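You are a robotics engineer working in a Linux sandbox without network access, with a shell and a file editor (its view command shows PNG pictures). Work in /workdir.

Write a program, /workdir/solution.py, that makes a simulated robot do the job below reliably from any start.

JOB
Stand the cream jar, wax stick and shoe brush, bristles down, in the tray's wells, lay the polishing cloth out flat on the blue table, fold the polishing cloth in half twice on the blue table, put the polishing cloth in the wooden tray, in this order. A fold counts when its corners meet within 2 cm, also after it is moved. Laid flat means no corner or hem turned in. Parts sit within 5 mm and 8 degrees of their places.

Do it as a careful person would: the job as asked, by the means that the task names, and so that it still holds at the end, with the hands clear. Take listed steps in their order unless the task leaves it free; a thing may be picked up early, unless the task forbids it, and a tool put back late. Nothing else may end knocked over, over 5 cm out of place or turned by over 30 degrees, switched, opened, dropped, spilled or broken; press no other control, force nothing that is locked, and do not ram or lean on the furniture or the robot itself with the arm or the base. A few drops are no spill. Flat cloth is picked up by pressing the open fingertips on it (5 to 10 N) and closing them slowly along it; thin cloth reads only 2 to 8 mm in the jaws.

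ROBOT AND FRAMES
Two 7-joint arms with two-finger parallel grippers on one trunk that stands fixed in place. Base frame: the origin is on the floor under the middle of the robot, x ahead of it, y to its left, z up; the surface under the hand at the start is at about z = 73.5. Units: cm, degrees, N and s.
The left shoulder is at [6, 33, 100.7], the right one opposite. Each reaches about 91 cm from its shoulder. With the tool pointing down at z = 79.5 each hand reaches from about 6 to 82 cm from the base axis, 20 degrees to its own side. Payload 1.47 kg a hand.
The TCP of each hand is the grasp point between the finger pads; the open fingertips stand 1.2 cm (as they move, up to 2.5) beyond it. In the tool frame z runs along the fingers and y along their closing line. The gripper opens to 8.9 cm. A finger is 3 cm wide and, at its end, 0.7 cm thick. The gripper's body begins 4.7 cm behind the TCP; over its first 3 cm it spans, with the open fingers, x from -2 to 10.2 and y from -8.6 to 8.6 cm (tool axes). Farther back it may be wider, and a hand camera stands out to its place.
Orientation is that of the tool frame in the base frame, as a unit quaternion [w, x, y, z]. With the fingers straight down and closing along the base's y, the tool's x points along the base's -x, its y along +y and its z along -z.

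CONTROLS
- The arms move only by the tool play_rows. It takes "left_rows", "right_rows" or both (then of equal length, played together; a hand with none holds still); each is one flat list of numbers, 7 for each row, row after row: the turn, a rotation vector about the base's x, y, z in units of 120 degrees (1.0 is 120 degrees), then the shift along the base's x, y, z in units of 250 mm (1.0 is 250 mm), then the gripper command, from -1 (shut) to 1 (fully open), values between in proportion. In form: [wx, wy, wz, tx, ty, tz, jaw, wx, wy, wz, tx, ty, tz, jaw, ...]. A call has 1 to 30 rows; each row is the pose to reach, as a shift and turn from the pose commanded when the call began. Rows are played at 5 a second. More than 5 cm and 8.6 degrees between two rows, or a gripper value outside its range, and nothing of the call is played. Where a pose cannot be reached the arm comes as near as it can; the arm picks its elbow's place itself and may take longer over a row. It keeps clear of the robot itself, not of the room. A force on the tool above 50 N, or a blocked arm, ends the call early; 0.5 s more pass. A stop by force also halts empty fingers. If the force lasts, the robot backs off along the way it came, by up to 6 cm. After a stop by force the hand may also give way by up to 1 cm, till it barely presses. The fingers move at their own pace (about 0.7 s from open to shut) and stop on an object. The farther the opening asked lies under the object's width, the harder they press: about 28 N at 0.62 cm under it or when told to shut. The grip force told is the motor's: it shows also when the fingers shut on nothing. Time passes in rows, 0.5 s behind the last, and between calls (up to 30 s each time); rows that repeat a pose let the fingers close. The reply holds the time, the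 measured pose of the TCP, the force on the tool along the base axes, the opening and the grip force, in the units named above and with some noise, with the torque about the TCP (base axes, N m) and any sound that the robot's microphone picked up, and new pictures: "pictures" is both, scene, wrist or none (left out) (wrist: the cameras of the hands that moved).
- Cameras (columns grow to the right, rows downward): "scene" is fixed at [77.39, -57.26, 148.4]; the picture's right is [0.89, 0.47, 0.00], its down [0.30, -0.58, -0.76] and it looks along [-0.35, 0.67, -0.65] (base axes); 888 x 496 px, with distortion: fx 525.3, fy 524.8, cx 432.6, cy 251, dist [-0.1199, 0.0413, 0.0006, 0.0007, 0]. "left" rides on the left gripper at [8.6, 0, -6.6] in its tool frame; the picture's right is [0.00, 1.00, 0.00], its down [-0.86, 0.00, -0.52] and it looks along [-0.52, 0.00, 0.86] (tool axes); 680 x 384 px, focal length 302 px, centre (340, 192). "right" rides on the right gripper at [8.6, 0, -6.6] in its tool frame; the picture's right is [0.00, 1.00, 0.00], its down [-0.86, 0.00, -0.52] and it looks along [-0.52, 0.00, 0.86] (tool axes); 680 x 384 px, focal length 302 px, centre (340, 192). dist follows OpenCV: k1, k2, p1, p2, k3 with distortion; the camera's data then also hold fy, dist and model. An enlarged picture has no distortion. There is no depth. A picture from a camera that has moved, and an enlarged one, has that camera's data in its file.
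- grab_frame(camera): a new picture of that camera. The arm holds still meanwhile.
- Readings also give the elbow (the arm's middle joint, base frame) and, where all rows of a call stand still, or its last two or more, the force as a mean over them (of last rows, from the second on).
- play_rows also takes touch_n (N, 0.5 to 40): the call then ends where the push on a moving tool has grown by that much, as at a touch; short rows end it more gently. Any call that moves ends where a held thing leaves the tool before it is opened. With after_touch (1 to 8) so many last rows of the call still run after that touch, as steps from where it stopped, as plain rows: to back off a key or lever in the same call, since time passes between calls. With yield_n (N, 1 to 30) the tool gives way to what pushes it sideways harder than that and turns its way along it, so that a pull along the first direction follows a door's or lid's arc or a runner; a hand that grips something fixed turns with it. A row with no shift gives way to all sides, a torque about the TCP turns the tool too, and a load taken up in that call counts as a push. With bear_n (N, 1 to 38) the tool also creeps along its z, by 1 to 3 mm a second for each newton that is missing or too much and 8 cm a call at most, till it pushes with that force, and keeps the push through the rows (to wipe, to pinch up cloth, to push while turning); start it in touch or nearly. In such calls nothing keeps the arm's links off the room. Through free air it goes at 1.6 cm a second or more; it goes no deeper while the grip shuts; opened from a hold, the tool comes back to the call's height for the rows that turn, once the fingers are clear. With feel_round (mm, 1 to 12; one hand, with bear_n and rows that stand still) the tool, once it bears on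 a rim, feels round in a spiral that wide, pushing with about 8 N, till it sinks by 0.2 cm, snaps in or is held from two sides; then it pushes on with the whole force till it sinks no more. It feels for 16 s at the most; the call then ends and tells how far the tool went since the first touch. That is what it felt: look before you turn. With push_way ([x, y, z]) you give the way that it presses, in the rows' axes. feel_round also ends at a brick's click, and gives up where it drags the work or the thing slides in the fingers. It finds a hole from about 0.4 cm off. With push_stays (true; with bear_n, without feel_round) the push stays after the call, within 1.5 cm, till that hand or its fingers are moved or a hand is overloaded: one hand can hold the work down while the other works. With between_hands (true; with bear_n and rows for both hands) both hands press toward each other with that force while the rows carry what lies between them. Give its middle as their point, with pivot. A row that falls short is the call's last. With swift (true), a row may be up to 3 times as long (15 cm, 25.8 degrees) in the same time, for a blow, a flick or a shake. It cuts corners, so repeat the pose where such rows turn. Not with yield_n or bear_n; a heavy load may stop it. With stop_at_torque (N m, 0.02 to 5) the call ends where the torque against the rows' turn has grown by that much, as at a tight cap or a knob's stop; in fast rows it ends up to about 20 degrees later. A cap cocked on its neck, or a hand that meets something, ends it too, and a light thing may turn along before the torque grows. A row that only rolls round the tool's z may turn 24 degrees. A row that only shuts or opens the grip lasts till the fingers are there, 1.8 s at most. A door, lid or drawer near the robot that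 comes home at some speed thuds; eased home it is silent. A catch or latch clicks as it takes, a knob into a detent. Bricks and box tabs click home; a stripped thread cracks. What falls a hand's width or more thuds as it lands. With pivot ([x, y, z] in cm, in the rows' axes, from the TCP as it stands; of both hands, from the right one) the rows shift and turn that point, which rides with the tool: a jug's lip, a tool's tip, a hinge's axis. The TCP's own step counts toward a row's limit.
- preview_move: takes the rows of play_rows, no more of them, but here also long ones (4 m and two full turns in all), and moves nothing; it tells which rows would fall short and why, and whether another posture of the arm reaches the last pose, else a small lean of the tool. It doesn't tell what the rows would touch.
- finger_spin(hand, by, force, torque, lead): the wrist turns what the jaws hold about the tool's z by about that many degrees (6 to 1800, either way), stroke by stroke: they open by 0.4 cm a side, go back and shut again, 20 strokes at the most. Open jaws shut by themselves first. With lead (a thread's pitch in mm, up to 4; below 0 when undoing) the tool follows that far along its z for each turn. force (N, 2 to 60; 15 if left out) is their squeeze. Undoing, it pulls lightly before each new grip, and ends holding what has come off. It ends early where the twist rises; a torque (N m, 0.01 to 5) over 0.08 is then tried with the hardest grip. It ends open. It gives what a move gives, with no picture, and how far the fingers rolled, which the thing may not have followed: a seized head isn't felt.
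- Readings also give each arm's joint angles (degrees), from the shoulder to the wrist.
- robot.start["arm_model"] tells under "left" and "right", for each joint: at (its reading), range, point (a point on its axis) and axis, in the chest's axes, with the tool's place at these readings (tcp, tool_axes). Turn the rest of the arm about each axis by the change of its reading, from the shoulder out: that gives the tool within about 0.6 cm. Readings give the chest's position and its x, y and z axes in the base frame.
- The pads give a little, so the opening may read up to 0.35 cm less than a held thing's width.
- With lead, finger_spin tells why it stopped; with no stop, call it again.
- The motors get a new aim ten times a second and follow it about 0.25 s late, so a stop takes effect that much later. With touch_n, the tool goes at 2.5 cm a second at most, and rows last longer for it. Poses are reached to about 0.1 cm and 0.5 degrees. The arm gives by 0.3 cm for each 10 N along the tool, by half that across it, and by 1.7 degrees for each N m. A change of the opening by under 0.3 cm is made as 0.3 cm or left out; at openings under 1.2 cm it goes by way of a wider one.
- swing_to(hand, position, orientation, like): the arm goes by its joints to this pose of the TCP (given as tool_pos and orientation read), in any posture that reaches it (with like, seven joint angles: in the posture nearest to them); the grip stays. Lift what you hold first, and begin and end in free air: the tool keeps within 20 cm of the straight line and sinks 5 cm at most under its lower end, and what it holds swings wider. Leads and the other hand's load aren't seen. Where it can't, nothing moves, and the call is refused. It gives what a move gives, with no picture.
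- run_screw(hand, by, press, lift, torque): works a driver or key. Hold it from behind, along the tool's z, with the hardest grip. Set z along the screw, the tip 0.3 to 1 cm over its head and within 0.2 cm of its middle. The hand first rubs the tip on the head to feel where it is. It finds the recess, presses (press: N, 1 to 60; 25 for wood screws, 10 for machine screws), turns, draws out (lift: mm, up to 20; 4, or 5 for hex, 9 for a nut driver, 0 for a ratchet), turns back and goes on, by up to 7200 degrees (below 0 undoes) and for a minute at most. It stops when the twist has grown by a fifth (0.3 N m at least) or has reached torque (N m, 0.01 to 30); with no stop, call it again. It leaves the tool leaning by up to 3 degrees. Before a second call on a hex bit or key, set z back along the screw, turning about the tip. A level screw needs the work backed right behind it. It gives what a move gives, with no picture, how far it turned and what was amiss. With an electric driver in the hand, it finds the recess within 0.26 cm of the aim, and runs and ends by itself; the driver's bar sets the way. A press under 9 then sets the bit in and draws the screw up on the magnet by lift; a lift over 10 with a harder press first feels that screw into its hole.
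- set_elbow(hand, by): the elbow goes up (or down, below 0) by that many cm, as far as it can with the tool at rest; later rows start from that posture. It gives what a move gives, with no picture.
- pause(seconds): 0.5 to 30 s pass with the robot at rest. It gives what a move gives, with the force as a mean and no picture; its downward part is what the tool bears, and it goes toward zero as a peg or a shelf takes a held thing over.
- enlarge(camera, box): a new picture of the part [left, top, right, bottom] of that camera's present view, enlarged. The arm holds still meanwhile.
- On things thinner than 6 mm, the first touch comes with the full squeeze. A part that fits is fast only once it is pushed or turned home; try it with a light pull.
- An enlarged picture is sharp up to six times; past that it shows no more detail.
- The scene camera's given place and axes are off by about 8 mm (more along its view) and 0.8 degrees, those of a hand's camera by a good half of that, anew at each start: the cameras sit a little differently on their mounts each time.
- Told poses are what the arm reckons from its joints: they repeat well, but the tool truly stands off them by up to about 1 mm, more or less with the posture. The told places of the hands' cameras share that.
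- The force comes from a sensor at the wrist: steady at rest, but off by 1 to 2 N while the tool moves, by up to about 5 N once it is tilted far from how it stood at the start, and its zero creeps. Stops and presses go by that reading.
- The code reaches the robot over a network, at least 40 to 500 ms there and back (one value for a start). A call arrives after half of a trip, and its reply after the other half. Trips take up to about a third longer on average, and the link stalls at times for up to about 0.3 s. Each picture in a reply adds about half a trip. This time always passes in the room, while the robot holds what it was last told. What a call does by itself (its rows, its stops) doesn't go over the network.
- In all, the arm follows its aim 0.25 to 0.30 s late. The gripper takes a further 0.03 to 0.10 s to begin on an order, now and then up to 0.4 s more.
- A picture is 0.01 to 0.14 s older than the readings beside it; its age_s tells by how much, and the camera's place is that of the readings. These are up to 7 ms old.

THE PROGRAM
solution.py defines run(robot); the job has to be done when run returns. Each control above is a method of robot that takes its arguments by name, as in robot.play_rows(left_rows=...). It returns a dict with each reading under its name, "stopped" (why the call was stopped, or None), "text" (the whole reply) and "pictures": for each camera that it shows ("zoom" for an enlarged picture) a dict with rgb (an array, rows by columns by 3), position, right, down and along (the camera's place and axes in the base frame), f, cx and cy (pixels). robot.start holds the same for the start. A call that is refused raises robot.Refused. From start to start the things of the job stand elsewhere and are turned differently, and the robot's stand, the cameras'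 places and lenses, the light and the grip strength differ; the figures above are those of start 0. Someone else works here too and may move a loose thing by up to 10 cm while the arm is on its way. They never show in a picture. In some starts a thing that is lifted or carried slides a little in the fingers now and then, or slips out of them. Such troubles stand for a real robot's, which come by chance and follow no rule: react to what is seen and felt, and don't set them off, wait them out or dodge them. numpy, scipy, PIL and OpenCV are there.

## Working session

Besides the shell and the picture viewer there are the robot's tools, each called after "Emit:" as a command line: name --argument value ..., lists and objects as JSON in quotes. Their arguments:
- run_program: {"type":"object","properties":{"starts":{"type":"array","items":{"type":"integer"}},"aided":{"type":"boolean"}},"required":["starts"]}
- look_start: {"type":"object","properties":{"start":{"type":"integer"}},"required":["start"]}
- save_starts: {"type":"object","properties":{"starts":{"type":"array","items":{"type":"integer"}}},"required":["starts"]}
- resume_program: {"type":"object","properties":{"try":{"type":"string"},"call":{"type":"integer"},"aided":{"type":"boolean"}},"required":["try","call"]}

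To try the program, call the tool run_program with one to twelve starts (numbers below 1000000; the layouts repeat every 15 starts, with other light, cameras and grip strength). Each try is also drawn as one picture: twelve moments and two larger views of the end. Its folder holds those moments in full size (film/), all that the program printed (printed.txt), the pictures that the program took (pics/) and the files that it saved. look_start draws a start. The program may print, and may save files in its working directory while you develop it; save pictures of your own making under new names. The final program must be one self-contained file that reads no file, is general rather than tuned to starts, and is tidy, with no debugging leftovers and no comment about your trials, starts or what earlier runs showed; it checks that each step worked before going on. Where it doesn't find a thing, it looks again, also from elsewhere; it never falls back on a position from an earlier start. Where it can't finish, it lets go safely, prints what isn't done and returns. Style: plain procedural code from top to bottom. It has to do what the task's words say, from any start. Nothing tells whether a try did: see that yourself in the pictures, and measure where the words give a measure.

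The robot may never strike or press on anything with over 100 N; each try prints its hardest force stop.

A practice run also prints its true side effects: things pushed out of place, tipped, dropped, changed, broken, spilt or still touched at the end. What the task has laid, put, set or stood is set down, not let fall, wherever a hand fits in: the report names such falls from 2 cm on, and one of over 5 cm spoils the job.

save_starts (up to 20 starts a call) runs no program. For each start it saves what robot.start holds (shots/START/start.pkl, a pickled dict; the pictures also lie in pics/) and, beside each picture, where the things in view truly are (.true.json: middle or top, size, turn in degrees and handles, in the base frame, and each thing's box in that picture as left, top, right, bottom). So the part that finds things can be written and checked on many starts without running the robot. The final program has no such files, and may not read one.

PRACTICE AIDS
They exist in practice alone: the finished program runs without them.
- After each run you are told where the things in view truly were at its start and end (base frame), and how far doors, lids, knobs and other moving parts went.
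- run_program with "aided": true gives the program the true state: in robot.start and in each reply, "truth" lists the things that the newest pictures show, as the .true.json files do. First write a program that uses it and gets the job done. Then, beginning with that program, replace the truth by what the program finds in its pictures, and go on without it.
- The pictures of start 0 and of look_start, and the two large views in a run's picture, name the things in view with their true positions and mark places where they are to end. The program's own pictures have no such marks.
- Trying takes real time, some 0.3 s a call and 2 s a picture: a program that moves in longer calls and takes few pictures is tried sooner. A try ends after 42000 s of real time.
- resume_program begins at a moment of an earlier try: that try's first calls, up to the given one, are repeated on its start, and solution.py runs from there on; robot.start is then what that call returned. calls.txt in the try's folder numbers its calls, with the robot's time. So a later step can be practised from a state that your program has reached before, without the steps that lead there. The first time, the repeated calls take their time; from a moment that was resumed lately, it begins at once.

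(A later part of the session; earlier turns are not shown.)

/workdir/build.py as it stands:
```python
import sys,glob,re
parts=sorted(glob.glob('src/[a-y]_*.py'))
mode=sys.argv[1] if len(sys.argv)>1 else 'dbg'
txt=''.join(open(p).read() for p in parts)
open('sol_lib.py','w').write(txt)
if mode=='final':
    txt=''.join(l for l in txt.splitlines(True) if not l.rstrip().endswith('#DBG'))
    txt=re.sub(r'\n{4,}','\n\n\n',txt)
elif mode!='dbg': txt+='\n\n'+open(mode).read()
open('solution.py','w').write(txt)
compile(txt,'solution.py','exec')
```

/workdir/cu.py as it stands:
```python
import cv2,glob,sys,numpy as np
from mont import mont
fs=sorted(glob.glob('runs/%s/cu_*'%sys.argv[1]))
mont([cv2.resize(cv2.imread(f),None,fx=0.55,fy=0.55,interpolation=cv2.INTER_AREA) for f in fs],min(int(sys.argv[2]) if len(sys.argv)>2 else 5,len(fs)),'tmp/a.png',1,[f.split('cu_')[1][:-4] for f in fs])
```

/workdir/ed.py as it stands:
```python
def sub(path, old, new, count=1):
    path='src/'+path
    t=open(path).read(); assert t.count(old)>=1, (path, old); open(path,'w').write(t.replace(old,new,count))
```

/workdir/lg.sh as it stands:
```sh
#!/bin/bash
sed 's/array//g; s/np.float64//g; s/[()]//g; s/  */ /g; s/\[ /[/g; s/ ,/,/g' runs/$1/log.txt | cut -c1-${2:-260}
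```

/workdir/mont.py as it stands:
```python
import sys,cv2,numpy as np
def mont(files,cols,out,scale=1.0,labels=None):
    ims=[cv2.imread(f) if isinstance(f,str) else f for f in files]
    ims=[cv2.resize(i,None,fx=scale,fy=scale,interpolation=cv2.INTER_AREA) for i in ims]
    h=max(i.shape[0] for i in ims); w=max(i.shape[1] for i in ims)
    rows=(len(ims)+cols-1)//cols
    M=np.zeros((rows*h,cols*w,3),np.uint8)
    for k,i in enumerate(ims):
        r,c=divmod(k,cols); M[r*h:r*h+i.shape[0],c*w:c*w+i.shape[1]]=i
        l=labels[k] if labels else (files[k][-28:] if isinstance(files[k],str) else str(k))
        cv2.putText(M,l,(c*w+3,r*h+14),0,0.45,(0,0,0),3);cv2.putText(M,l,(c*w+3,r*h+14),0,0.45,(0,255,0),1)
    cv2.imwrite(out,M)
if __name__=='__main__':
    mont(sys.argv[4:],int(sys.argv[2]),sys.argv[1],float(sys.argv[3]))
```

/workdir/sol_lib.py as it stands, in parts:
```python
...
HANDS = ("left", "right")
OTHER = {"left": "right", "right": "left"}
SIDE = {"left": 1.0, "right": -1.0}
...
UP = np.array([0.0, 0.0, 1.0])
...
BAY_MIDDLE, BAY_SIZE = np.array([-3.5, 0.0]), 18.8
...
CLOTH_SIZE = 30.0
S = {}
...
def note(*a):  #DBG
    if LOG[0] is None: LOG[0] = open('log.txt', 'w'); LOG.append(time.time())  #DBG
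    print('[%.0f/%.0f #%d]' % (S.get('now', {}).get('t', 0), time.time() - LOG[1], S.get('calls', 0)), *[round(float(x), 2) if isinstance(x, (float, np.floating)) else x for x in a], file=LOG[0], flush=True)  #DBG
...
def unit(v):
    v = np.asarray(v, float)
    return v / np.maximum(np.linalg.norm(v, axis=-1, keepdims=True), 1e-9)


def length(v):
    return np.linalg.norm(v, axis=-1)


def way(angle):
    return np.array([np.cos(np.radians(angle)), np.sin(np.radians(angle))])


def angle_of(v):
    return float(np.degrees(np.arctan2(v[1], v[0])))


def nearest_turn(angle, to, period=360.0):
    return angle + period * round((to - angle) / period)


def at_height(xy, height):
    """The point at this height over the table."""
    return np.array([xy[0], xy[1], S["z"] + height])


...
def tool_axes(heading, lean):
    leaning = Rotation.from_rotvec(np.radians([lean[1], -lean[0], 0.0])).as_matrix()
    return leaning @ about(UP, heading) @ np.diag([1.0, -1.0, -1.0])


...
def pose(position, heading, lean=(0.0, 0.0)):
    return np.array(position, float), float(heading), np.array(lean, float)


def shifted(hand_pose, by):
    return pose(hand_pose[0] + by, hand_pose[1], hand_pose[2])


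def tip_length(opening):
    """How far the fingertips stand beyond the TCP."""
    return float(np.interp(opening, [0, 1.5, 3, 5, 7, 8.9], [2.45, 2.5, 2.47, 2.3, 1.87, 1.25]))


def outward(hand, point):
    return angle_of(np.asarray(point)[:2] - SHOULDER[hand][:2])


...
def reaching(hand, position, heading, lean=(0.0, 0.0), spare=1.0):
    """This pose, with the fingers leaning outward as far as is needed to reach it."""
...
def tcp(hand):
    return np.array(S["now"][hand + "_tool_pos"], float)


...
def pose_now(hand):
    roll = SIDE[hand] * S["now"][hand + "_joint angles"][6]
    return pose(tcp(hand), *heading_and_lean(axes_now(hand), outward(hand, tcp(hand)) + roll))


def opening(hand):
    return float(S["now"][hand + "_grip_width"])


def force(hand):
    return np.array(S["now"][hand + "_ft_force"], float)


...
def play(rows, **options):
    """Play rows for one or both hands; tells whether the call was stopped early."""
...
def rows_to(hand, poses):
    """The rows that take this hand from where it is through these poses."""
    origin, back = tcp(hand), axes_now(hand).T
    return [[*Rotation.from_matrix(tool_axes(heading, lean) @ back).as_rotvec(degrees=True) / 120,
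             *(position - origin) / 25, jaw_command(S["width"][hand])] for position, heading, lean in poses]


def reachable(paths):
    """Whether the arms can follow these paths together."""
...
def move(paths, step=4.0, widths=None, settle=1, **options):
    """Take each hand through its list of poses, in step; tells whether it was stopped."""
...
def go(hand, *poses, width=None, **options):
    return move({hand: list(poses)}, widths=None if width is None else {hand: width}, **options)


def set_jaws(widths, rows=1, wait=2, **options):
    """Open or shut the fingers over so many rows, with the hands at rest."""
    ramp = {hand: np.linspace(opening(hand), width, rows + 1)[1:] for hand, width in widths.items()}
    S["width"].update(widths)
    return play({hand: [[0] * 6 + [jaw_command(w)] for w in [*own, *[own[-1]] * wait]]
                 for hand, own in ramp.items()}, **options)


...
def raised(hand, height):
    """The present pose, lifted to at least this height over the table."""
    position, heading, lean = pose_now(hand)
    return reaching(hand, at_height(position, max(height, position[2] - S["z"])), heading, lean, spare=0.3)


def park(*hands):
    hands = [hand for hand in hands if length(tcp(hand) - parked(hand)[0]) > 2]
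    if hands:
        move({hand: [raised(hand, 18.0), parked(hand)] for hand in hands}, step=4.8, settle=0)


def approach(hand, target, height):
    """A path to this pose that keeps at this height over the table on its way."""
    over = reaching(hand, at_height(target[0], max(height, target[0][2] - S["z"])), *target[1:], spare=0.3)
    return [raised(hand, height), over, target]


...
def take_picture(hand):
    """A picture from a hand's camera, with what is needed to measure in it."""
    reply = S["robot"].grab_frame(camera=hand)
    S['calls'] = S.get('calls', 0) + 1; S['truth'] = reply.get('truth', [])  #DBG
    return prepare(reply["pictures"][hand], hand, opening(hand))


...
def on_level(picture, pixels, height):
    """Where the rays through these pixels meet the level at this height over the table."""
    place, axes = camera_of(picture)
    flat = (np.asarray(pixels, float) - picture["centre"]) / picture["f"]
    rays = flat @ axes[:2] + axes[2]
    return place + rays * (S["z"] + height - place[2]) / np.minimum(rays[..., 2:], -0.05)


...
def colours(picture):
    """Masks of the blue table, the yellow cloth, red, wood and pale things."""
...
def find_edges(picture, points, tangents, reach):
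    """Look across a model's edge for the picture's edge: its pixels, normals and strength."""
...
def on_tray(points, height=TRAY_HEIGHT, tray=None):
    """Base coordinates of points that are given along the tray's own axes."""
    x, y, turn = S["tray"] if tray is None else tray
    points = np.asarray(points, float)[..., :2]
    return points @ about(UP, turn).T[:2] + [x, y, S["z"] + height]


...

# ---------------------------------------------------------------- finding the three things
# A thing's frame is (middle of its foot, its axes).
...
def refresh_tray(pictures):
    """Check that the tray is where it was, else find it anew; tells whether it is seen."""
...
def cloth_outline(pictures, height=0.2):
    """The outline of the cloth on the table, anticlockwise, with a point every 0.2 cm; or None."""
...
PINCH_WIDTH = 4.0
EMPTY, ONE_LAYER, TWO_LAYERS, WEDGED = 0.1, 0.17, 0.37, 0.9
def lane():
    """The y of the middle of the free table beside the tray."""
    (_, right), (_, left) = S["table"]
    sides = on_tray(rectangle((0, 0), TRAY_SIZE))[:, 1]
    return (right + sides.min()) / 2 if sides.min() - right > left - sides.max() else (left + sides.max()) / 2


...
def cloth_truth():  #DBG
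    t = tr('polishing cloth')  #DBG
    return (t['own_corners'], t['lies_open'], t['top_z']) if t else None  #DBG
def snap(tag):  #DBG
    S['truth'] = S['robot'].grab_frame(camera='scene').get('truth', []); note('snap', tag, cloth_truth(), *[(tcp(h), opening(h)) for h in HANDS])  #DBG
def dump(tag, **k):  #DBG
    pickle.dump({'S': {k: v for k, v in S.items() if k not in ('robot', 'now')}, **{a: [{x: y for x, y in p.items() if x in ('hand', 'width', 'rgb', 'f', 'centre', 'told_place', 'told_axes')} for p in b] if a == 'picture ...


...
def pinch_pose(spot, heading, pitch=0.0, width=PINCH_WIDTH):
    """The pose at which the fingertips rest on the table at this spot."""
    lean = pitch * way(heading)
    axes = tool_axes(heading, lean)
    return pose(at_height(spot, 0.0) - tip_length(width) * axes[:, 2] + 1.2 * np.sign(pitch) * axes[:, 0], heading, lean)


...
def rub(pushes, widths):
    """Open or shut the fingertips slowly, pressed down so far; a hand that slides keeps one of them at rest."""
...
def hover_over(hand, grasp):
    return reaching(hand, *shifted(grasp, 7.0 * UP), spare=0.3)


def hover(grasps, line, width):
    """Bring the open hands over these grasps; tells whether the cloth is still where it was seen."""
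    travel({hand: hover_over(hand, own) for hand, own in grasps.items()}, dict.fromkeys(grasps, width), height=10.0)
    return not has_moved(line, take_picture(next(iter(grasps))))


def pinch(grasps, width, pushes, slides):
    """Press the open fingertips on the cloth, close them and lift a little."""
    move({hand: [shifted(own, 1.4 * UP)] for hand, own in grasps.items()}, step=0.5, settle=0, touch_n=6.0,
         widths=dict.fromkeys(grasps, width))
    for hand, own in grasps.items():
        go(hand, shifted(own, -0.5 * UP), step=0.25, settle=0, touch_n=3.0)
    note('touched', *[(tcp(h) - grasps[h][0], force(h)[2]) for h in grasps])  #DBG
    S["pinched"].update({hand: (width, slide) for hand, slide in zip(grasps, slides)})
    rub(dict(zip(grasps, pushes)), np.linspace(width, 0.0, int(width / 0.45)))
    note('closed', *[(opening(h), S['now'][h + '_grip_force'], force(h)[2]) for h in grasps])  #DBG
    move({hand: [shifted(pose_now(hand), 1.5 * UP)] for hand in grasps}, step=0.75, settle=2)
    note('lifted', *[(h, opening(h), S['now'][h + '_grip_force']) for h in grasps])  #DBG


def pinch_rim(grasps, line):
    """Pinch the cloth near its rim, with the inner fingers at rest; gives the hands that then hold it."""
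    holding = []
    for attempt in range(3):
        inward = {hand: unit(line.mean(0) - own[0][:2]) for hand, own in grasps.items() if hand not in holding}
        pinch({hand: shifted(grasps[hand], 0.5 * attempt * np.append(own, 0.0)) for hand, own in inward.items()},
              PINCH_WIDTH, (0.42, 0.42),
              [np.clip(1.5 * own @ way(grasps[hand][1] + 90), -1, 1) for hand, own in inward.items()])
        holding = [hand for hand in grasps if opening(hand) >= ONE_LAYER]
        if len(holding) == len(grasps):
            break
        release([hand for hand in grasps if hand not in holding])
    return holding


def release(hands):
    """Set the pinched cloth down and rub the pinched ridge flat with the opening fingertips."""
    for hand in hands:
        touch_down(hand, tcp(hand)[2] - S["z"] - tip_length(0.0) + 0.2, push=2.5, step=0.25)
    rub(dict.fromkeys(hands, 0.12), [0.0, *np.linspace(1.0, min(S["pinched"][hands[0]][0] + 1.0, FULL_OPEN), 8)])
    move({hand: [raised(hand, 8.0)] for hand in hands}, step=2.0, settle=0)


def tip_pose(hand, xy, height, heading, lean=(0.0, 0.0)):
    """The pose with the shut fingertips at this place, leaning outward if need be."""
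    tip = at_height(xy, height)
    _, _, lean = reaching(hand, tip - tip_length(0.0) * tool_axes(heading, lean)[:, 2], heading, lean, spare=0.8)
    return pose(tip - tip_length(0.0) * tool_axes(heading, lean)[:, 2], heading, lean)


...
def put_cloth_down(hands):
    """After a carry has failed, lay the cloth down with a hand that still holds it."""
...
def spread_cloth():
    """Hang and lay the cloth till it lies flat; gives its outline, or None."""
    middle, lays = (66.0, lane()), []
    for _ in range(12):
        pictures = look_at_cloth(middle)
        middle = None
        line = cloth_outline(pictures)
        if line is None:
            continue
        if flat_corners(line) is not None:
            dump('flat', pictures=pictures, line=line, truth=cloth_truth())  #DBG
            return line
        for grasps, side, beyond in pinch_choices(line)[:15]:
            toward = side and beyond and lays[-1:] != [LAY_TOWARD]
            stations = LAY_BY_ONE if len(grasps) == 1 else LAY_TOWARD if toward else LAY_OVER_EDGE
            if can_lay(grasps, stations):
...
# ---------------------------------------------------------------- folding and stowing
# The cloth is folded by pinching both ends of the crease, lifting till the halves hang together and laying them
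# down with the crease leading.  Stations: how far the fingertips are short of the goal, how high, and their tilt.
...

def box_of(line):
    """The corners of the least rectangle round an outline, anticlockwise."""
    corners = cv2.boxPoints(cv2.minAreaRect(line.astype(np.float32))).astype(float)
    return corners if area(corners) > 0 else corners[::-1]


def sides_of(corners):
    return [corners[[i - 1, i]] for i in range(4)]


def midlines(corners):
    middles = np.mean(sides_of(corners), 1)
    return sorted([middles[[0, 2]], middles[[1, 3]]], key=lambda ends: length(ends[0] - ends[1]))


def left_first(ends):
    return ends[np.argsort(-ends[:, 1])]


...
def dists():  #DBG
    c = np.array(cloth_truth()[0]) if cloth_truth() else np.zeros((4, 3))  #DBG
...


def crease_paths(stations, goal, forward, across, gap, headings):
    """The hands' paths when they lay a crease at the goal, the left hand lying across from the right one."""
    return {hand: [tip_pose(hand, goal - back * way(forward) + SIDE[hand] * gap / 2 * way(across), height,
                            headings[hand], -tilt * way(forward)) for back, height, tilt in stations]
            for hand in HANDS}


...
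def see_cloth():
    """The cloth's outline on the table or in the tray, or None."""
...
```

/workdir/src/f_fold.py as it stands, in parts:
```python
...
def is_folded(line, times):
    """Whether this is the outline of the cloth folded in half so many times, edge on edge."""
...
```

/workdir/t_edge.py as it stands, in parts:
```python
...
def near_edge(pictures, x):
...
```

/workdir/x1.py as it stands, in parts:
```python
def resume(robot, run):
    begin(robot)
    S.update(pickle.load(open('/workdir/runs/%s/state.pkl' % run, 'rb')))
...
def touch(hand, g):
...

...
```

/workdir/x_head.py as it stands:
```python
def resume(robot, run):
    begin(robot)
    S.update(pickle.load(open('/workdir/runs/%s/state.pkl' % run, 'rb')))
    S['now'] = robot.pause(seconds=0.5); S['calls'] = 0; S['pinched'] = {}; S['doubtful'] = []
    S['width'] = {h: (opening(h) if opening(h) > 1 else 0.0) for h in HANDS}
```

```bash
cd /workdir && cp -r src old/src046 && python3 - <<'E'
from ed import sub
sub('b_vision.py','''# ---------------------------------------------------------------- finding the three things''','''def near_edge(pictures):
    """The x of the table's near edge, as exactly as these pictures show it."""
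    x, ys = S["table"][0][0], np.arange(S["table"][0][1] + 3, S["table"][1][1] - 3, 0.5)
    for reach in (14, 3):
        points, spots = np.stack(np.broadcast_arrays(x, ys, S["z"]), -1), []
        for picture in pictures:
            found, _, strength = find_edges(picture, points, np.array([0.0, 1.0, 0.0]), reach)
            spots += list(on_level(picture, found[strength > 0.5], 0.0)[:, 0])
        x = np.median(spots) if len(spots) > 20 else x
    note('near edge', x, len(spots))  #DBG
    return x


# ---------------------------------------------------------------- finding the three things''')
t=open('src/f_fold.py').read()
i=t.index('def crease_paths')
head=t[:i]
head=head[:head.index('# The cloth is folded')]+'''# Both hands carry a crease or an end of the cloth, and lay it down with that part leading.
# Stations: how far the fingertips are short of the goal, how high, and their tilt.

FIRST_FOLD = [(19.0, 17.0, 0.0), (17.0, 13.0, 8.0), (11.0, 8.0, 20.0), (3.0, 2.5, 32.0), (0.0, 1.2, 32.0)]
SECOND_FOLD = [(12.5, 13.5, 0.0), (8.0, 11.0, 12.0), (4.0, 7.3, 22.0), (1.2, 3.4, 28.0), (0.0, 1.2, 28.0)]
INTO_BAY = [(14.0, 21.0, 0.0), (14.0, 15.0, 0.0), (13.0, 12.5, 4.0), (8.0, 8.0, 11.0), (2.5, 3.6, 18.0),
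            (0.0, 2.2, 18.0)]
HANDS_APART, SLIDE_WIDTH, EDGE_WIDTH, EDGE_TILT, OVERHANG = 11.4, 8.0, 4.5, 22.0, 2.2


'''+head[head.index('def box_of'):]
head=head.replace('''def sides_of(corners):
    return [corners[[i - 1, i]] for i in range(4)]


def midlines(corners):
    middles = np.mean(sides_of(corners), 1)
''','''def midlines(corners):
    middles = (corners + np.roll(corners, 1, 0)) / 2
''').replace('''def left_first(ends):
    return ends[np.argsort(-ends[:, 1])]
''','''def near_and_far(line):
    """The middles of the folded cloth's ends: the one toward the robot and the one away from it."""
    short, long = midlines(box_of(line))
    axes = [long] if length(long[0] - long[1]) > 0.75 * CLOTH_SIZE else [short, long]
    return max((ends[::k] for ends in axes for k in (1, -1)), key=lambda ends: unit(ends[1] - ends[0])[0])
''')
new='''def laying_paths(stations, goal, forward, across, gap, headings):
    """The hands' paths when they lay what they hold at the goal, the left hand lying across from the right one."""
    return {hand: [tip_pose(hand, goal - back * way(forward) + SIDE[hand] * gap / 2 * way(across), height,
                            headings[hand], -tilt * way(forward)) for back, height, tilt in stations]
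            for hand in HANDS}


def facing(turn=0.0):
    """Headings at which the hands stand closest together, with their cameras outward."""
    return {hand: turn + SIDE[hand] * 90.0 for hand in HANDS}


def carry_cloth(paths, step):
    """Take the held cloth along these paths; tells whether both hands still hold it."""
    if move(paths, step=step, settle=2) or min(map(opening, HANDS)) < EMPTY:
        put_cloth_down(HANDS)
        return False
    snap('carried'); note(dists())  #DBG
    return True


def draw_off(forward, width, ahead, up):
    """Open the tilted fingers, draw them out from under the cloth and bring the hands up and apart."""
    set_jaws(dict.fromkeys(HANDS, 2.5), wait=1)
    paths = {hand: [reaching(hand, *shifted(pose_now(hand), np.append(ahead * way(forward), up)), spare=0.3)]
             for hand in HANDS}
    move(paths, step=0.8, settle=0, widths=dict.fromkeys(HANDS, width))
    for hand in HANDS:
        apart = np.append(5.0 * unit(tcp(hand) - tcp(OTHER[hand]))[:2], 0.0)
        clear = reaching(hand, *shifted(paths[hand][0], np.append(way(forward), 5.0)))
        paths[hand] = [clear, reaching(hand, clear[0] + apart + 4.0 * UP, clear[1])]
    move(paths, step=2.0, settle=0)


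def first_fold(line):
    """Pinch the flat cloth at both ends of a midline, lift it till the halves hang together and lay them down."""
    forward, goal = 65.0, np.array([S["edge"] + 22.0, lane() + 6.0])
    creases = [(nearest_turn(forward + 90.0 - angle_of(a - b), 0.0), (a + b) / 2, length(a - b) - 4.0)
               for ends in midlines(flat_corners(line)) for a, b in (ends, ends[::-1])]
    for turn, middle, gap in sorted(creases, key=lambda crease: abs(crease[0])):
        heading = forward - 90.0
        spots = {hand: middle + SIDE[hand] * gap / 2 * way(forward + 90.0 - turn) for hand in HANDS}
        grasps = {hand: pinch_pose(spot, heading - turn) for hand, spot in spots.items()}
        laying = laying_paths(FIRST_FOLD, goal, forward, forward + 90.0, gap, dict.fromkeys(HANDS, heading))
        paths = {hand: [tip_pose(hand, spot, height, heading - turn) for height in (7.0, 17.0)] + laying[hand]
                 for hand, spot in spots.items()}
        if reachable({hand: [*approach(hand, hover_over(hand, own), 10.0), own, *paths[hand]]
                      for hand, own in grasps.items()}):
            break
    else:
        return
    if not hover(grasps, line, PINCH_WIDTH):
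        return
    pinch(grasps, 0.45, (0.0, 0.0))
    if not all(ONE_LAYER <= opening(hand) < WEDGED for hand in HANDS):
        release(HANDS)
    elif carry_cloth({hand: own[:3] for hand, own in paths.items()}, 2.0) \\
            and carry_cloth({hand: own[3:] for hand, own in paths.items()}, 1.5):
        draw_off(forward, 2.5, 3.5, 1.0)


def lies_at_edge(line):
    """Whether the folded cloth's near end juts squarely over the table's edge, where the fingers can take it."""
    near, far = near_and_far(line)
    note('at edge?', near, far, angle_of(far - near), S["edge"], lane())  #DBG
    return abs(S["edge"] - OVERHANG - near[0]) < 0.6 and abs(angle_of(far - near)) < 4 and abs(near[1] - lane() - 2) < 5


def slide_to_edge(line):
    """Press the fingertips on the middle of the folded cloth, and turn and slide it to the table's near edge."""
    near, far = near_and_far(line)
    press = pinch_pose((near + far) / 2, angle_of(far - near), width=SLIDE_WIDTH)
    park("left")
    if hover({"right": press}, line, SLIDE_WIDTH):
        come_down({"right": press})
        height = tcp("right")[2] - S["z"] - 0.2
        goal = (S["edge"] - OVERHANG + length(far - near) / 2, lane() + 4.0)
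        go("right", pose(at_height(press[0], height), press[1]), pose(at_height(goal, height), 0.0), step=0.5, settle=2)
        note('slid', force("right"))  #DBG
        go("right", raised("right", 8.0), step=1.0, settle=0)


def take_at_edge(line, least):
    """Take the end that juts over the table's edge by its faces; tells whether both jaws then read this much."""
    near, _ = near_and_far(line)
    grasps = {}
    for hand, heading in facing().items():
        _, y, z = tool_axes(heading, (EDGE_TILT, 0.0)).T
        inner_tip = at_height((S["edge"], near[1] + SIDE[hand] * HANDS_APART / 2), 0.0)
        grasps[hand] = pose(inner_tip - tip_length(EDGE_WIDTH) * z - SIDE[hand] * EDGE_WIDTH / 2 * y,
                            heading, (EDGE_TILT, 0.0))
    if not hover(grasps, line, EDGE_WIDTH):
        return False
    come_down(grasps)
    S["pinched"] = {hand: (EDGE_WIDTH, SIDE[hand]) for hand in HANDS}
    rub(dict.fromkeys(HANDS, 0.0), np.linspace(EDGE_WIDTH, 0.0, 10))
    note('closed', *[(opening(h), force(h)) for h in grasps])  #DBG
    move({hand: [shifted(pose_now(hand), 1.5 * UP)] for hand in HANDS}, step=0.5, settle=2)
    note('lifted', *[(opening(h), force(h)) for h in grasps])  #DBG
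    if min(map(opening, HANDS)) >= least:
        return True
    move({hand: [shifted(pose_now(hand), -1.3 * UP)] for hand in HANDS}, step=0.5)
    rub(dict.fromkeys(HANDS, 0.0), np.linspace(1.0, EDGE_WIDTH, 6))
    move({hand: [raised(hand, 8.0)] for hand in HANDS}, step=1.0, settle=0)
    return False


def second_fold(line):
    """Lift the strip's near end, see where its far end then lies and lay the one on the other."""
    near, far = near_and_far(line)
    bite = S["edge"] - near[0]
    if not take_at_edge(line, ONE_LAYER):
        return
    lift = [(0.5, 5.0, EDGE_TILT), (1.5, 13.5, 5.0), (-3.0, 13.5, 0.0)]
    if not carry_cloth(laying_paths(lift, np.array([S["edge"], near[1]]), 0.0, 90.0, HANDS_APART, facing()), 1.5):
        return


def into_bay():
    """The hands' paths that lay the folded cloth in the tray's bay."""
    turn = S["tray"][2]
    return laying_paths(INTO_BAY, on_tray(BAY_MIDDLE + [-5.5, 0.0])[:2], turn + 180.0, turn + 90.0, HANDS_APART,
                        facing(turn))


def stow(line):
    """Take the folded cloth by its crease and lay it in the tray's bay."""
    if not take_at_edge(line, TWO_LAYERS):
        return
    paths = {hand: [tip_pose(hand, tcp(hand)[:2] + [ahead, 0.0], height, SIDE[hand] * 90.0, (tilt, 0.0))
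                    for ahead, height, tilt in ((2.0, 7.0, EDGE_TILT), (8.0, 21.0, 0.0))] + own[:1]
             for hand, own in into_bay().items()}
    if not carry_cloth(paths, 2.0):
        return
    pictures = [take_picture(hand) for hand in HANDS]
    dump('hang', pictures=pictures)  #DBG
    for picture in pictures:
        picture["clear"] &= ~ndimage.binary_dilation(colours(picture)["cloth"], iterations=6)
    refresh_tray(pictures)
    if carry_cloth(into_bay(), 1.5):
        draw_off(S["tray"][2] + 180.0, EDGE_WIDTH, 1.5, 2.5)
'''
open('src/f_fold.py','w').write(head+new)
sub('e_spread.py','''def pinch(grasps, width, pushes, slides):
    """Press the open fingertips on the cloth, close them and lift a little."""
    move({hand: [shifted(own, 1.4 * UP)] for hand, own in grasps.items()}, step=0.5, settle=0, touch_n=6.0,
         widths=dict.fromkeys(grasps, width))
    for hand, own in grasps.items():
        go(hand, shifted(own, -0.5 * UP), step=0.25, settle=0, touch_n=3.0)
    note('touched', *[(tcp(h) - grasps[h][0], force(h)[2]) for h in grasps])  #DBG
    S["pinched"].update({hand: (width, slide) for hand, slide in zip(grasps, slides)})
    rub(dict(zip(grasps, pushes)), np.linspace(width, 0.0, int(width / 0.45)))
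''','''def come_down(grasps):
    """Lower the hands to these grasps, each till its fingertips touch."""
    move({hand: [shifted(own, 1.4 * UP)] for hand, own in grasps.items()}, step=0.5, settle=0, touch_n=6.0)
    for hand, own in grasps.items():
        go(hand, shifted(own, -0.5 * UP), step=0.25, settle=0, touch_n=3.0)
    note('touched', *[(tcp(h) - grasps[h][0], force(h)[2]) for h in grasps])  #DBG


def pinch(grasps, push, slides):
    """Press the open fingertips on the cloth, close them and lift a little."""
    S["width"].update(dict.fromkeys(grasps, PINCH_WIDTH))
    come_down(grasps)
    S["pinched"].update({hand: (PINCH_WIDTH, slide) for hand, slide in zip(grasps, slides)})
    rub(dict.fromkeys(grasps, push), np.linspace(PINCH_WIDTH, 0.0, 8))
''')
sub('e_spread.py','''              PINCH_WIDTH, (0.42, 0.42),
              [np.clip''','''              0.42, [np.clip''')
sub('y_main.py','''    line = cloth_outline(pictures)
    if line is None or''','''    S["edge"] = near_edge(pictures)
    line = cloth_outline(pictures)
    if line is None or''')
E
python3 build.py && python3 - <<'E'
from sol_lib import *
for h,hd in facing().items():
    print(h, tool_axes(hd,(22,0)).T)
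print(tool_axes(0,(0,0)).T)
E
```

```text
left [[ 0.    1.    0.  ]
 [ 0.93 -0.    0.37]
 [ 0.37  0.   -0.93]]
right [[ 0.   -1.    0.  ]
 [-0.93 -0.   -0.37]
 [ 0.37  0.   -0.93]]
[[ 1.  0.  0.]
 [ 0. -1.  0.]
 [ 0.  0. -1.]]
```

```bash
cd /workdir && python3 - <<'E'
from ed import sub
sub('f_fold.py','(EDGE_WIDTH, SIDE[hand]) for','(EDGE_WIDTH, -SIDE[hand]) for')
E
cat > xl3.py <<'E'
def edgeshot(hand, tag):
    c = np.array([339.5, 191.5]) + np.array([0, 302 * np.tan(np.arctan2(7.0, 8.4) - np.radians(31)) * 1.0])
    r = S['robot'].enlarge(camera=hand, box=[int(c[0]-170), int(c[1]-60), int(c[0]+170), int(c[1]+130)])
    im = (255 * (r['pictures']['zoom']['rgb'][:, :, ::-1] / 255.) ** 0.6).astype(np.uint8)
    cv2.imwrite('cu_%03d_%s.png' % (S['calls'], '%s_%.2f_%.0f_f%.0f' % (tag, opening(hand), S['now'][hand + '_grip_force'], force(hand)[2])), im)

def far_end():
    pictures = [take_picture(hand) for hand in HANDS]
    line = cloth_outline(pictures, 0.3)
    dump('far', pictures=pictures, line=line, truth=cloth_truth())
    part = line[line[:, 0] > tcp('left')[0] + 5.0]
    c = box_of(part); ends = c[np.argsort(c[:, 0])[2:]]; ends = ends[np.argsort(-ends[:, 1])]
    note('far end', ends, cloth_truth()[0])
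    return ends.mean(0), angle_of(ends[0] - ends[1]) - 90

def to_edge():
    for _ in range(3):
        line = see_cloth(); note(dists())
        if lies_at_edge(line): break
        slide_to_edge(line)
    return line
E
cat x_head.py xl3.py - > x1.py <<'E'
def run(robot):
    resume(robot, '020_start5')
    line = to_edge()
    near, far = near_and_far(line); bite = S["edge"] - near[0]; note('bite', bite)
    take_at_edge(line, ONE_LAYER); edgeshot('right', 'l')
    lift = [(0.5, 5.0, EDGE_TILT), (1.5, 13.5, 5.0), (-3.0, 13.5, 0.0)]
    V = [[(12.5, 13.5, 0.0), (8.0, 11.0, 12.0), (4.0, 7.3, 22.0), (1.2, 3.4, 28.0), (0.0, 1.2, 28.0)],
         [(12.5, 13.5, 0.0), (8.0, 9.5, 12.0), (4.0, 5.7, 22.0), (1.2, 2.7, 28.0), (0.0, 1.2, 28.0)],
         [(12.5, 13.5, 0.0), (8.0, 12.3, 20.0), (3.5, 8.7, 28.0), (0.7, 4.2, 28.0), (0.0, 1.2, 28.0)]]
    for i, v in enumerate(V):
        if i: carry_cloth(laying_paths(V[i-1][::-1], goal, turn, turn + 90, HANDS_APART, facing(turn)), 2.0)
        carry_cloth(laying_paths(lift[min(i, 1):], np.array([S["edge"], near[1]]), 0.0, 90.0, HANDS_APART, facing()), 1.5)
        F, turn = far_end(); goal = F - bite * way(turn); note('goal', goal, turn)
        P = laying_paths(v, goal, turn, turn + 90, HANDS_APART, facing(turn))
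        carry_cloth({h: p[:3] for h, p in P.items()}, 1.5); edgeshot('right', 'm%d' % i)
        carry_cloth({h: p[3:] for h, p in P.items()}, 1.0); edgeshot('right', 'e%d' % i)
    draw_off(turn, 2.5, 3.0, 0.3)
    line = see_cloth(); is_folded(line, 2)
E
python3 build.py x1.py
```

```text
(no output)
```

Emit:
resume_program --try "038_start5" --call 200 --aided true

```text
start 5: the program ran to its end; ended at 517 s after 67 calls; force stops 0; side effects: none; picture: runs/047_start5/film.png
truly, at the start (base frame, cm): shoe brush middle [73.2, 22.4, 75.2], turned 158.0 degrees; cream jar middle [67.4, 2.7, 75.5], turned -8.0 degrees; wax stick middle [73.4, 12.5, 76.4], turned -149.0 degrees; polishing cloth middle [78.1, -8.3, 75.5], its own corners [[72.6, 1.1, 73.6], [76.4, -8.7, 73.6], [87.0, -17.2, 69.8], [72.0, -7.4, 73.6]], 24% lying open; blue table top [59.0, 0.5, 73.5], turned 0.0 degrees; wooden tray top [48.5, 20.0, 74.1], turned -90.0 degrees; ninth strap end middle [58.6, -38.8, 82.3], turned to 125.0 degrees (shut 0.0, open 125.0); small punch middle [39.8, 40.0, 76.5], turned -90.0 degrees; small punch middle [44.2, 40.0, 76.5], turned -90.0 degrees; small punch middle [35.4, 40.0, 76.5], turned -90.0 degrees; first strap end middle [62.2, -38.3, 82.2], turned to 125.0 degrees (shut 0.0, open 125.0); medium punch middle [48.6, 40.0, 76.5], turned -90.0 degrees; wooden tray middle [52.0, 20.0, 74.8], turned -90.0 degrees; medium punch middle [37.6, 44.0, 76.5], turned -90.0 degrees; large punch middle [42.0, 44.0, 76.5], turned -90.0 degrees; medium punch middle [46.4, 44.0, 76.5], turned -90.0 degrees
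truly, at the end (base frame, cm): shoe brush middle [61.8, 24.6, 75.8], turned 90.0 degrees; cream jar middle [61.8, 16.9, 76.1], turned -98.0 degrees; wax stick middle [61.8, 12.2, 77.0], turned 121.0 degrees; polishing cloth middle [46.6, -7.0, 73.7], its own corners [[61.7, -13.2, 73.6], [32.5, -14.2, 72.9], [31.9, -14.1, 73.7], [61.1, -14.0, 74.1]], 51% lying open; blue table top [59.0, 0.5, 73.5], turned 0.0 degrees; wooden tray top [48.5, 20.0, 74.1], turned -90.0 degrees; ninth strap end middle [58.6, -38.8, 82.3], turned to 125.0 degrees (shut 0.0, open 125.0); first strap end middle [62.2, -38.3, 82.2], turned to 125.0 degrees (shut 0.0, open 125.0); second strap end middle [64.5, -38.3, 82.2], turned to 125.0 degrees (shut 0.0, open 125.0); eighth strap end middle [58.6, -45.2, 82.3], turned to 125.0 degrees (shut 0.0, open 125.0); third strap end middle [67.0, -38.7, 82.2], turned to 125.0 degrees (shut 0.0, open 125.0); seventh strap end middle [62.9, -45.6, 82.2], turned to 125.0 degrees (shut 0.0, open 125.0); moulded upper middle [61.2, -42.1, 78.1], turned 0.0 degrees; fourth strap end middle [68.9, -41.2, 82.2], turned to 125.0 degrees (shut 0.0, open 125.0); wooden tray middle [52.0, 20.0, 74.8], turned -90.0 degrees; sixth strap end middle [65.4, -45.2, 82.2], turned to 125.0 degrees (shut 0.0, open 125.0)
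truly, parts that move: ninth strap end turns from 0 (shut) to 125 (open) degrees: 125 at the start, 125 to 125 on the way, 125 at the end; first strap end turns from 0 (shut) to 125 (open) degrees: 125 at the start, 125 to 125 on the way, 125 at the end; eighth strap end turns from 0 (shut) to 125 (open) degrees: 125 at the start, 125 to 125 on the way, 125 at the end; second strap end turns from 0 (shut) to 125 (open) degrees: 125 at the start, 125 to 125 on the way, 125 at the end; third strap end turns from 0 (shut) to 125 (open) degrees: 125 at the start, 125 to 125 on the way, 125 at the end; seventh strap end turns from 0 (shut) to 125 (open) degrees: 125 at the start, 125 to 125 on the way, 125 at the end; fourth strap end turns from 0 (shut) to 125 (open) degrees: 125 at the start, 125 to 125 on the way, 125 at the end; sixth strap end turns from 0 (shut) to 125 (open) degrees: 125 at the start, 125 to 125 on the way, 125 at the end
```

```bash
cd /workdir && ./lg.sh 047_start5 230; python3 cu.py 047_start5 4
```

```text
[409/0 #3] LOOK [[64.3, -22.7, 73.6], [37.4, -10.7, 73.6], [36.8, -10.6, 73.8], [63.5, -23.1, 74.1]], 0.52, 74.9
[409/0 #3] near edge 34.05 111
[409/0 #3] 'DIST', [29.5, 0.6, 29.5, 1.0, 30.0, 28.9]
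[409/0 #3] at edge? [39.67 -3.94] [67.13 -16.95] -25.35 34.05 -10.9
[416/4 #6] bare 0.0
[421/10 #8] touched [0.04, 0.03, 0.29], 1.0
[425/24 #9] slid [0.4 -0.8 4. ]
[431/30 #13] LOOK [[62.1, -13.6, 73.7], [32.9, -14.1, 73.5], [32.3, -14.2, 73.6], [61.6, -14.3, 74.2]], 0.53, 74.9
[431/30 #13] near edge 34.09 89
[431/30 #13] 'DIST', [29.2, 0.6, 29.3, 1.0, 29.8, 28.7]
[431/30 #13] at edge? [32.26 -6.79] [62.28 -7.22] -0.81 34.09 -10.9
[431/30 #13] bite 1.83
[436/34 #15] bare 0.0
[444/47 #18] touched [-0., -0.07, 0.26], 1.0 [-0., 0.02, 0.25], 1.7
[447/61 #19] closed 0.0, [-1.2, -0.1, 2.5] 0.15, [-3.1, -0.2, 5.7]
[449/69 #20] lifted 0.0, [0.5, 0.5, -0.1] 0.15, [0.4, 0.1, 0.1]
[453/83 #22] !! stopped in row 7 right hand: the arm was blocked arm near the robot's body; the commanded pose is now the measured one
[454/85 #23] !! stopped in row 2 right hand: the arm was blocked arm near the robot's body; the commanded pose is now the measured one
[458/90 #24] snap carried [[61.7, -13.2, 73.6], [32.5, -14.2, 72.9], [31.9, -14.1, 73.7], [61.1, -14.0, 74.1]], 0.51, 74.9 [37.13, -1.03, 89.41], 4.44 [37.06, -12.52, 89.45], 4.52
[458/90 #24] 'DIST', [29.2, 1.0, 29.2, 1.1, 29.8, 28.6]
[458/91 #26] far end [[62.75 2.01]
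 [63.13 -13.87]] [[61.7, -13.2, 73.6], [32.5, -14.2, 72.9], [31.9, -14.1, 73.7], [61.1, -14.0, 74.1]]
[458/91 #26] goal [61.11 -5.97] 1.36
[464/94 #27] snap carried [[61.7, -13.2, 73.6], [32.5, -14.2, 72.9], [31.9, -14.1, 73.7], [61.1, -14.0, 74.1]], 0.51, 74.9 [57.8, -0.36, 83.07], 4.44 [58.13, -11.72, 83.03], 4.52
[464/94 #27] 'DIST', [29.2, 1.0, 29.2, 1.1, 29.8, 28.6]
[467/98 #28] snap carried [[61.7, -13.2, 73.6], [32.5, -14.2, 72.9], [31.9, -14.1, 73.7], [61.1, -14.0, 74.1]], 0.51, 74.9 [61.85, -0.03, 76.98], 4.44 [62.39, -11.69, 76.89], 4.52
[467/98 #28] 'DIST', [29.2, 1.0, 29.2, 1.1, 29.8, 28.6]
[471/101 #29] snap carried [[61.7, -13.2, 73.6], [32.5, -14.2, 72.9], [31.9, -14.1, 73.7], [61.1, -14.0, 74.1]], 0.51, 74.9 [48.45, -0.59, 89.44], 4.44 [48.71, -11.95, 89.43], 4.52
[471/101 #29] 'DIST', [29.2, 1.0, 29.2, 1.1, 29.8, 28.6]
[475/104 #30] snap carried [[61.7, -13.2, 73.6], [32.5, -14.2, 72.9], [31.9, -14.1, 73.7], [61.1, -14.0, 74.1]], 0.51, 74.9 [37.13, -1.08, 89.42], 4.44 [37.14, -12.48, 89.41], 4.52
[475/104 #30] 'DIST', [29.2, 1.0, 29.2, 1.1, 29.8, 28.6]
[475/105 #32] far end [[62.77 2.1 ]
 [62.98 -13.99]] [[61.7, -13.2, 73.6], [32.5, -14.2, 72.9], [31.9, -14.1, 73.7], [61.1, -14.0, 74.1]]
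[475/105 #32] goal [61.05 -5.97] 0.74
[480/108 #33] snap carried [[61.7, -13.2, 73.6], [32.5, -14.2, 72.9], [31.9, -14.1, 73.7], [61.1, -14.0, 74.1]], 0.51, 74.9 [57.92, -0.29, 81.47], 4.44 [58.01, -11.76, 81.47], 4.52
[480/108 #33] 'DIST', [29.2, 1.0, 29.2, 1.1, 29.8, 28.6]
[483/111 #34] snap carried [[61.7, -13.2, 73.6], [32.5, -14.2, 72.9], [31.9, -14.1, 73.7], [61.1, -14.0, 74.1]], 0.51, 74.9 [61.78, -0.05, 76.99], 4.44 [62.19, -11.65, 76.91], 4.52
[483/111 #34] 'DIST', [29.2, 1.0, 29.2, 1.1, 29.8, 28.6]
[488/114 #35] snap carried [[61.7, -13.2, 73.6], [32.5, -14.2, 72.9], [31.9, -14.1, 73.7], [61.1, -14.0, 74.1]], 0.51, 74.9 [48.46, -0.41, 89.43], 4.44 [48.67, -11.84, 89.39], 4.52
[488/114 #35] 'DIST', [29.2, 1.0, 29.2, 1.1, 29.8, 28.6]
[492/117 #36] snap carried [[61.7, -13.2, 73.6], [32.5, -14.2, 72.9], [31.9, -14.1, 73.7], [61.1, -14.0, 74.1]], 0.51, 74.9 [37.06, -1.06, 89.41], 4.44 [37.11, -12.46, 89.5 ], 4.52
[492/117 #36] 'DIST', [29.2, 1.0, 29.2, 1.1, 29.8, 28.6]
[492/118 #38] far end [[62.74 2.01]
 [62.99 -13.95]] [[61.7, -13.2, 73.6], [32.5, -14.2, 72.9], [31.9, -14.1, 73.7], [61.1, -14.0, 74.1]]
[492/118 #38] goal [61.04 -6. ] 0.9
[497/121 #39] snap carried [[61.7, -13.2, 73.6], [32.5, -14.2, 72.9], [31.9, -14.1, 73.7], [61.1, -14.0, 74.1]], 0.51, 74.9 [58.44, -0.3, 84.43], 4.44 [58.77, -11.76, 84.27], 4.52
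[497/121 #39] 'DIST', [29.2, 1.0, 29.2, 1.1, 29.8, 28.6]
[501/124 #40] snap carried [[61.7, -13.2, 73.6], [32.5, -14.2, 72.9], [31.9, -14.1, 73.7], [61.1, -14.0, 74.1]], 0.51, 74.9 [61.72, -0.02, 76.98], 4.44 [62.21, -11.7, 76.9 ], 4.52
[501/124 #40] 'DIST', [29.2, 1.0, 29.2, 1.1, 29.8, 28.6]
[512/133 #44] unwind left [-78.7, 12.6, 125.8, 121.5, -42.8, 50.7, 69.4] [-11.4, -10.4, 26.4, 124.5, -6.4, 35.1, 20.0]
[514/134 #44] unwind right [-21.2, -36.5, 33.3, 145.8, 21.9, 35.9, -2.4] [44.9, -10.2, -27.2, 123.6, -21.7, 37.5, 30.9]
[516/136 #46] LOOK [[61.7, -13.2, 73.6], [32.5, -14.2, 72.9], [31.9, -14.1, 73.7], [61.1, -14.0, 74.1]], 0.51, 74.9
[516/136 #46] near edge 34.01 100
[516/136 #46] folded? 2 15.1 30.06 433.79 'DIST', [29.2, 1.0, 29.2, 1.1, 29.8, 28.6]
```

View /workdir/tmp/a.png

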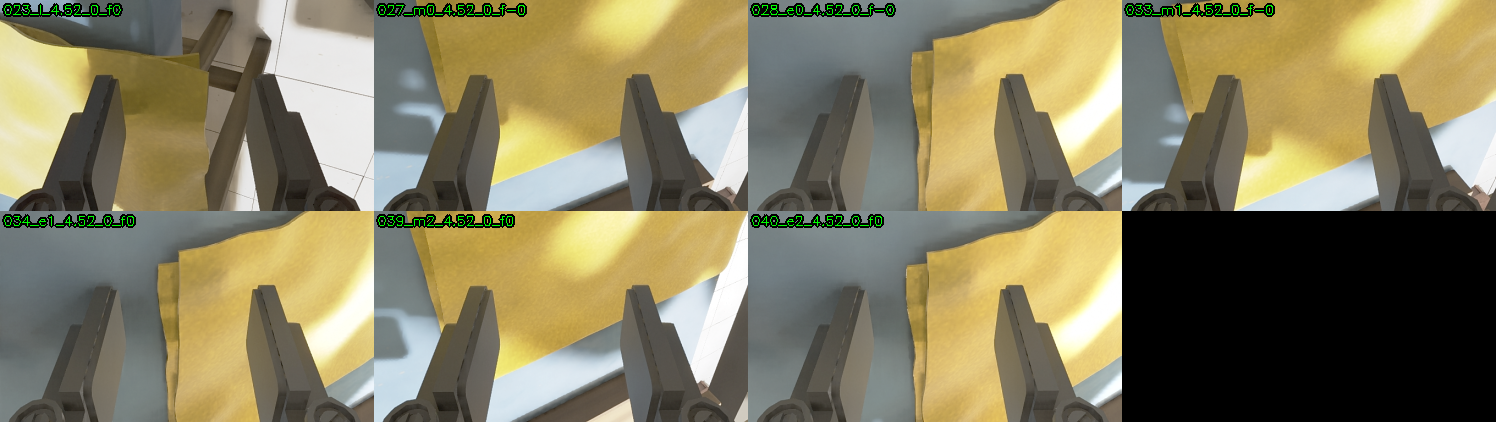

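```bash
cd /workdir && grep -n "" runs/047_start5/calls.txt | sed -n 208,222p | cut -c1-150; cat >> xl3.py <<'E'

def edge_pose(hand, spot, height, tilt, width):
    _, y, z = tool_axes(SIDE[hand] * 90.0, (tilt, 0.0)).T
    return pose(at_height(spot, height) - tip_length(width) * z - SIDE[hand] * width / 2 * y, SIDE[hand] * 90.0, (tilt, 0.0))

def shape(spots, heights, steps):
    rows = {}
    for h in HANDS:
        rows[h] = []
        for t, w, dz in [*steps, steps[-1], steps[-1]]:
            S['width'][h] = w
            rows[h] += rows_to(h, [edge_pose(h, spots[h], heights[h] + dz, t, w)])
    play(rows)

def arms(tag):
    note(tag, *[(S['now'][h + '_joint angles'], S['now'][h + '_elbow']) for h in HANDS])

def etrial(tag, line, d, t0, stages, w=4.5, keep=False):
    near, _ = near_and_far(line)
    spots = {h: np.array([S['edge'] + d, near[1] + SIDE[h] * HANDS_APART / 2]) for h in HANDS}
    grasps = {h: edge_pose(h, spots[h], 0.0, t0, w) for h in HANDS}
    move({h: [shifted(g, 2.5 * UP)] for h, g in grasps.items()}, step=1.5, widths=dict.fromkeys(HANDS, w))
    come_down(grasps); arms(tag)
    heights = {h: tcp(h)[2] - grasps[h][0][2] for h in HANDS}
    edgeshot('right', tag + '0')
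    for i, st in enumerate(stages):
        shape(spots, heights, st); edgeshot('right', tag + str(i + 1))
        note(tag, i, *[(opening(h), force(h)) for h in HANDS])
    base = {h: pose_now(h) for h in HANDS}
    move({h: [shifted(base[h], 3 * UP)] for h in HANDS}, step=0.75, settle=2); edgeshot('right', tag + 'L'); edgeshot('left', tag + 'LL'); snap(tag)
    if keep: return
    move({h: [base[h]] for h in HANDS}, step=0.75, settle=2)
    shape(spots, heights, [(0.0, x, 0.0) for x in (1.2, 2, 3, 4, 4.5)])
    move({h: [shifted(pose_now(h), 2.5 * UP)] for h in HANDS}, step=0.75, settle=1); snap('released')

def lin(a, b, n):
    return [tuple(v) for v in np.linspace(a, b, n + 1)[1:]]
E
cat x_head.py xl3.py - > x1.py <<'E'
def run(robot):
    resume(robot, '020_start5')
    line = see_cloth(); lies_at_edge(line); arms('look')
    near, _ = near_and_far(line)
    hover({h: edge_pose(h, (S['edge'] + 1.0, near[1] + SIDE[h] * HANDS_APART / 2), 0.0, 10, 4.5) for h in HANDS}, line, 4.5); arms('hover')
    etrial('A', line, 1.0, 25, [lin((25, 4.5, 0), (25, 2.4, 0), 5), lin((25, 2.4, 0), (0, 1.3, 0), 5), lin((0, 1.3, 0), (0, 0, 0), 3)])
    etrial('B', line, 1.0, 25, [lin((25, 4.5, 0), (25, 1.5, 0), 7), lin((25, 1.5, 0), (0, 1.3, 0), 4), lin((0, 1.3, 0), (0, 0, 0), 3)])
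    etrial('C', line, 0.6, 25, [lin((25, 4.5, 0), (25, 2.0, 0), 6), lin((25, 2.0, 0), (8, 1.2, 0), 4), lin((8, 1.2, 0), (0, 0, 0), 3)])
E
python3 build.py x1.py
```

```text
208:208 418.9 s play_rows
209:209 421.0 s play_rows
210:210 425.2 s play_rows
211:211 427.3 s play_rows
212:212 431.1 s play_rows
213:213 431.3 s grab_frame
214:214 431.5 s grab_frame
215:215 435.8 s play_rows
216:216 436.0 s grab_frame
217:217 439.9 s play_rows
218:218 442.1 s play_rows
219:219 444.1 s play_rows
220:220 447.4 s play_rows
221:221 449.1 s play_rows
222:222 450.6 s play_rows
```

Emit:
resume_program --try "047_start5" --call 212 --aided true

```text
start 5: the program crashed; ended at 507 s after 71 calls; force stops 0; side effects: care cloth is still touched; picture: runs/048_start5/film.png
truly, at the start (base frame, cm): shoe brush middle [73.2, 22.4, 75.2], turned 158.0 degrees; cream jar middle [67.4, 2.7, 75.5], turned -8.0 degrees; wax stick middle [73.4, 12.5, 76.4], turned -149.0 degrees; polishing cloth middle [78.1, -8.3, 75.5], its own corners [[72.6, 1.1, 73.6], [76.4, -8.7, 73.6], [87.0, -17.2, 69.8], [72.0, -7.4, 73.6]], 24% lying open; blue table top [59.0, 0.5, 73.5], turned 0.0 degrees; wooden tray top [48.5, 20.0, 74.1], turned -90.0 degrees; ninth strap end middle [58.6, -38.8, 82.3], turned to 125.0 degrees (shut 0.0, open 125.0); small punch middle [39.8, 40.0, 76.5], turned -90.0 degrees; small punch middle [44.2, 40.0, 76.5], turned -90.0 degrees; small punch middle [35.4, 40.0, 76.5], turned -90.0 degrees; first strap end middle [62.2, -38.3, 82.2], turned to 125.0 degrees (shut 0.0, open 125.0); medium punch middle [48.6, 40.0, 76.5], turned -90.0 degrees; wooden tray middle [52.0, 20.0, 74.8], turned -90.0 degrees; medium punch middle [37.6, 44.0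, 76.5], turned -90.0 degrees; large punch middle [42.0, 44.0, 76.5], turned -90.0 degrees; medium punch middle [46.4, 44.0, 76.5], turned -90.0 degrees
truly, at the end (base frame, cm): shoe brush middle [61.8, 24.6, 75.8], turned 90.0 degrees; cream jar middle [61.8, 16.9, 76.1], turned -98.0 degrees; wax stick middle [61.8, 12.2, 77.0], turned 121.0 degrees; polishing cloth middle [47.0, -6.9, 73.8], its own corners [[61.9, -13.4, 73.6], [32.6, -13.4, 73.5], [31.8, -13.5, 73.7], [61.2, -14.2, 74.1]], 50% lying open; blue table top [59.0, 0.5, 73.5], turned 0.0 degrees; wooden tray top [48.5, 20.0, 74.1], turned -90.0 degrees; wooden tray middle [52.0, 20.0, 74.8], turned -90.0 degrees; ninth strap end middle [58.6, -38.8, 82.3], turned to 125.0 degrees (shut 0.0, open 125.0); toe rest middle [60.3, -42.0, 75.3], turned 0.0 degrees; small punch middle [35.4, 40.0, 76.5], turned -90.0 degrees; moulded upper middle [61.2, -42.1, 78.1], turned 0.0 degrees; small punch middle [39.8, 40.0, 76.5], turned -90.0 degrees; eighth strap end middle [58.6, -45.2, 82.3], turned to 125.0 degrees (shut 0.0, open 125.0); small punch middle [44.2, 40.0, 76.5], turned -90.0 degrees; medium punch middle [48.6, 40.0, 76.5], turned -90.0 degrees; punch rack middle [42.0, 42.0, 74.6], turned -90.0 degrees
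truly, parts that move: ninth strap end turns from 0 (shut) to 125 (open) degrees: 125 at the start, 125 to 125 on the way, 125 at the end; first strap end turns from 0 (shut) to 125 (open) degrees: 125 at the start, 125 to 125 on the way, 125 at the end; eighth strap end turns from 0 (shut) to 125 (open) degrees: 125 at the start, 125 to 125 on the way, 125 at the end; second strap end turns from 0 (shut) to 125 (open) degrees: 125 at the start, 125 to 125 on the way, 125 at the end; third strap end turns from 0 (shut) to 125 (open) degrees: 125 at the start, 125 to 125 on the way, 125 at the end; seventh strap end turns from 0 (shut) to 125 (open) degrees: 125 at the start, 125 to 125 on the way, 125 at the end; fourth strap end turns from 0 (shut) to 125 (open) degrees: 125 at the start, 125 to 125 on the way, 125 at the end; sixth strap end turns from 0 (shut) to 125 (open) degrees: 125 at the start, 125 to 125 on the way, 125 at the end
Traceback (most recent call last):
  File "solution.py", line 1768, in run
    etrial('C', line, 0.6, 25, [lin((25, 4.5, 0), (25, 2.0, 0), 6), lin((25, 2.0, 0), (8, 1.2, 0), 4), lin((8, 1.2, 0), (0, 0, 0), 3)])
    ~~~~~~^^^^^^^^^^^^^^^^^^^^^^^^^^^^^^^^^^^^^^^^^^^^^^^^^^^^^^^^^^^^^^^^^^^^^^^^^^^^^^^^^^^^^^^^^^^^^^^^^^^^^^^^^^^^^^^^^^^^^^^^^^^^^
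  File "solution.py", line 1750, in etrial
    shape(spots, heights, st); edgeshot('right', tag + str(i + 1))
    ~~~~~^^^^^^^^^^^^^^^^^^^^
  File "solution.py", line 1736, in shape
    play(rows)
    ~~~~^^^^^^
  File "solution.py", line 204, in play
    S["now"] = S["robot"].play_rows(pictures="none", **flat, **options)
               ~~~~~~~~~~~~~~~~~~~~^^^^^^^^^^^^^^^^^^^^^^^^^^^^^^^^^^^^
Refused: row 1 steps farther than a row can; nothing moved
```

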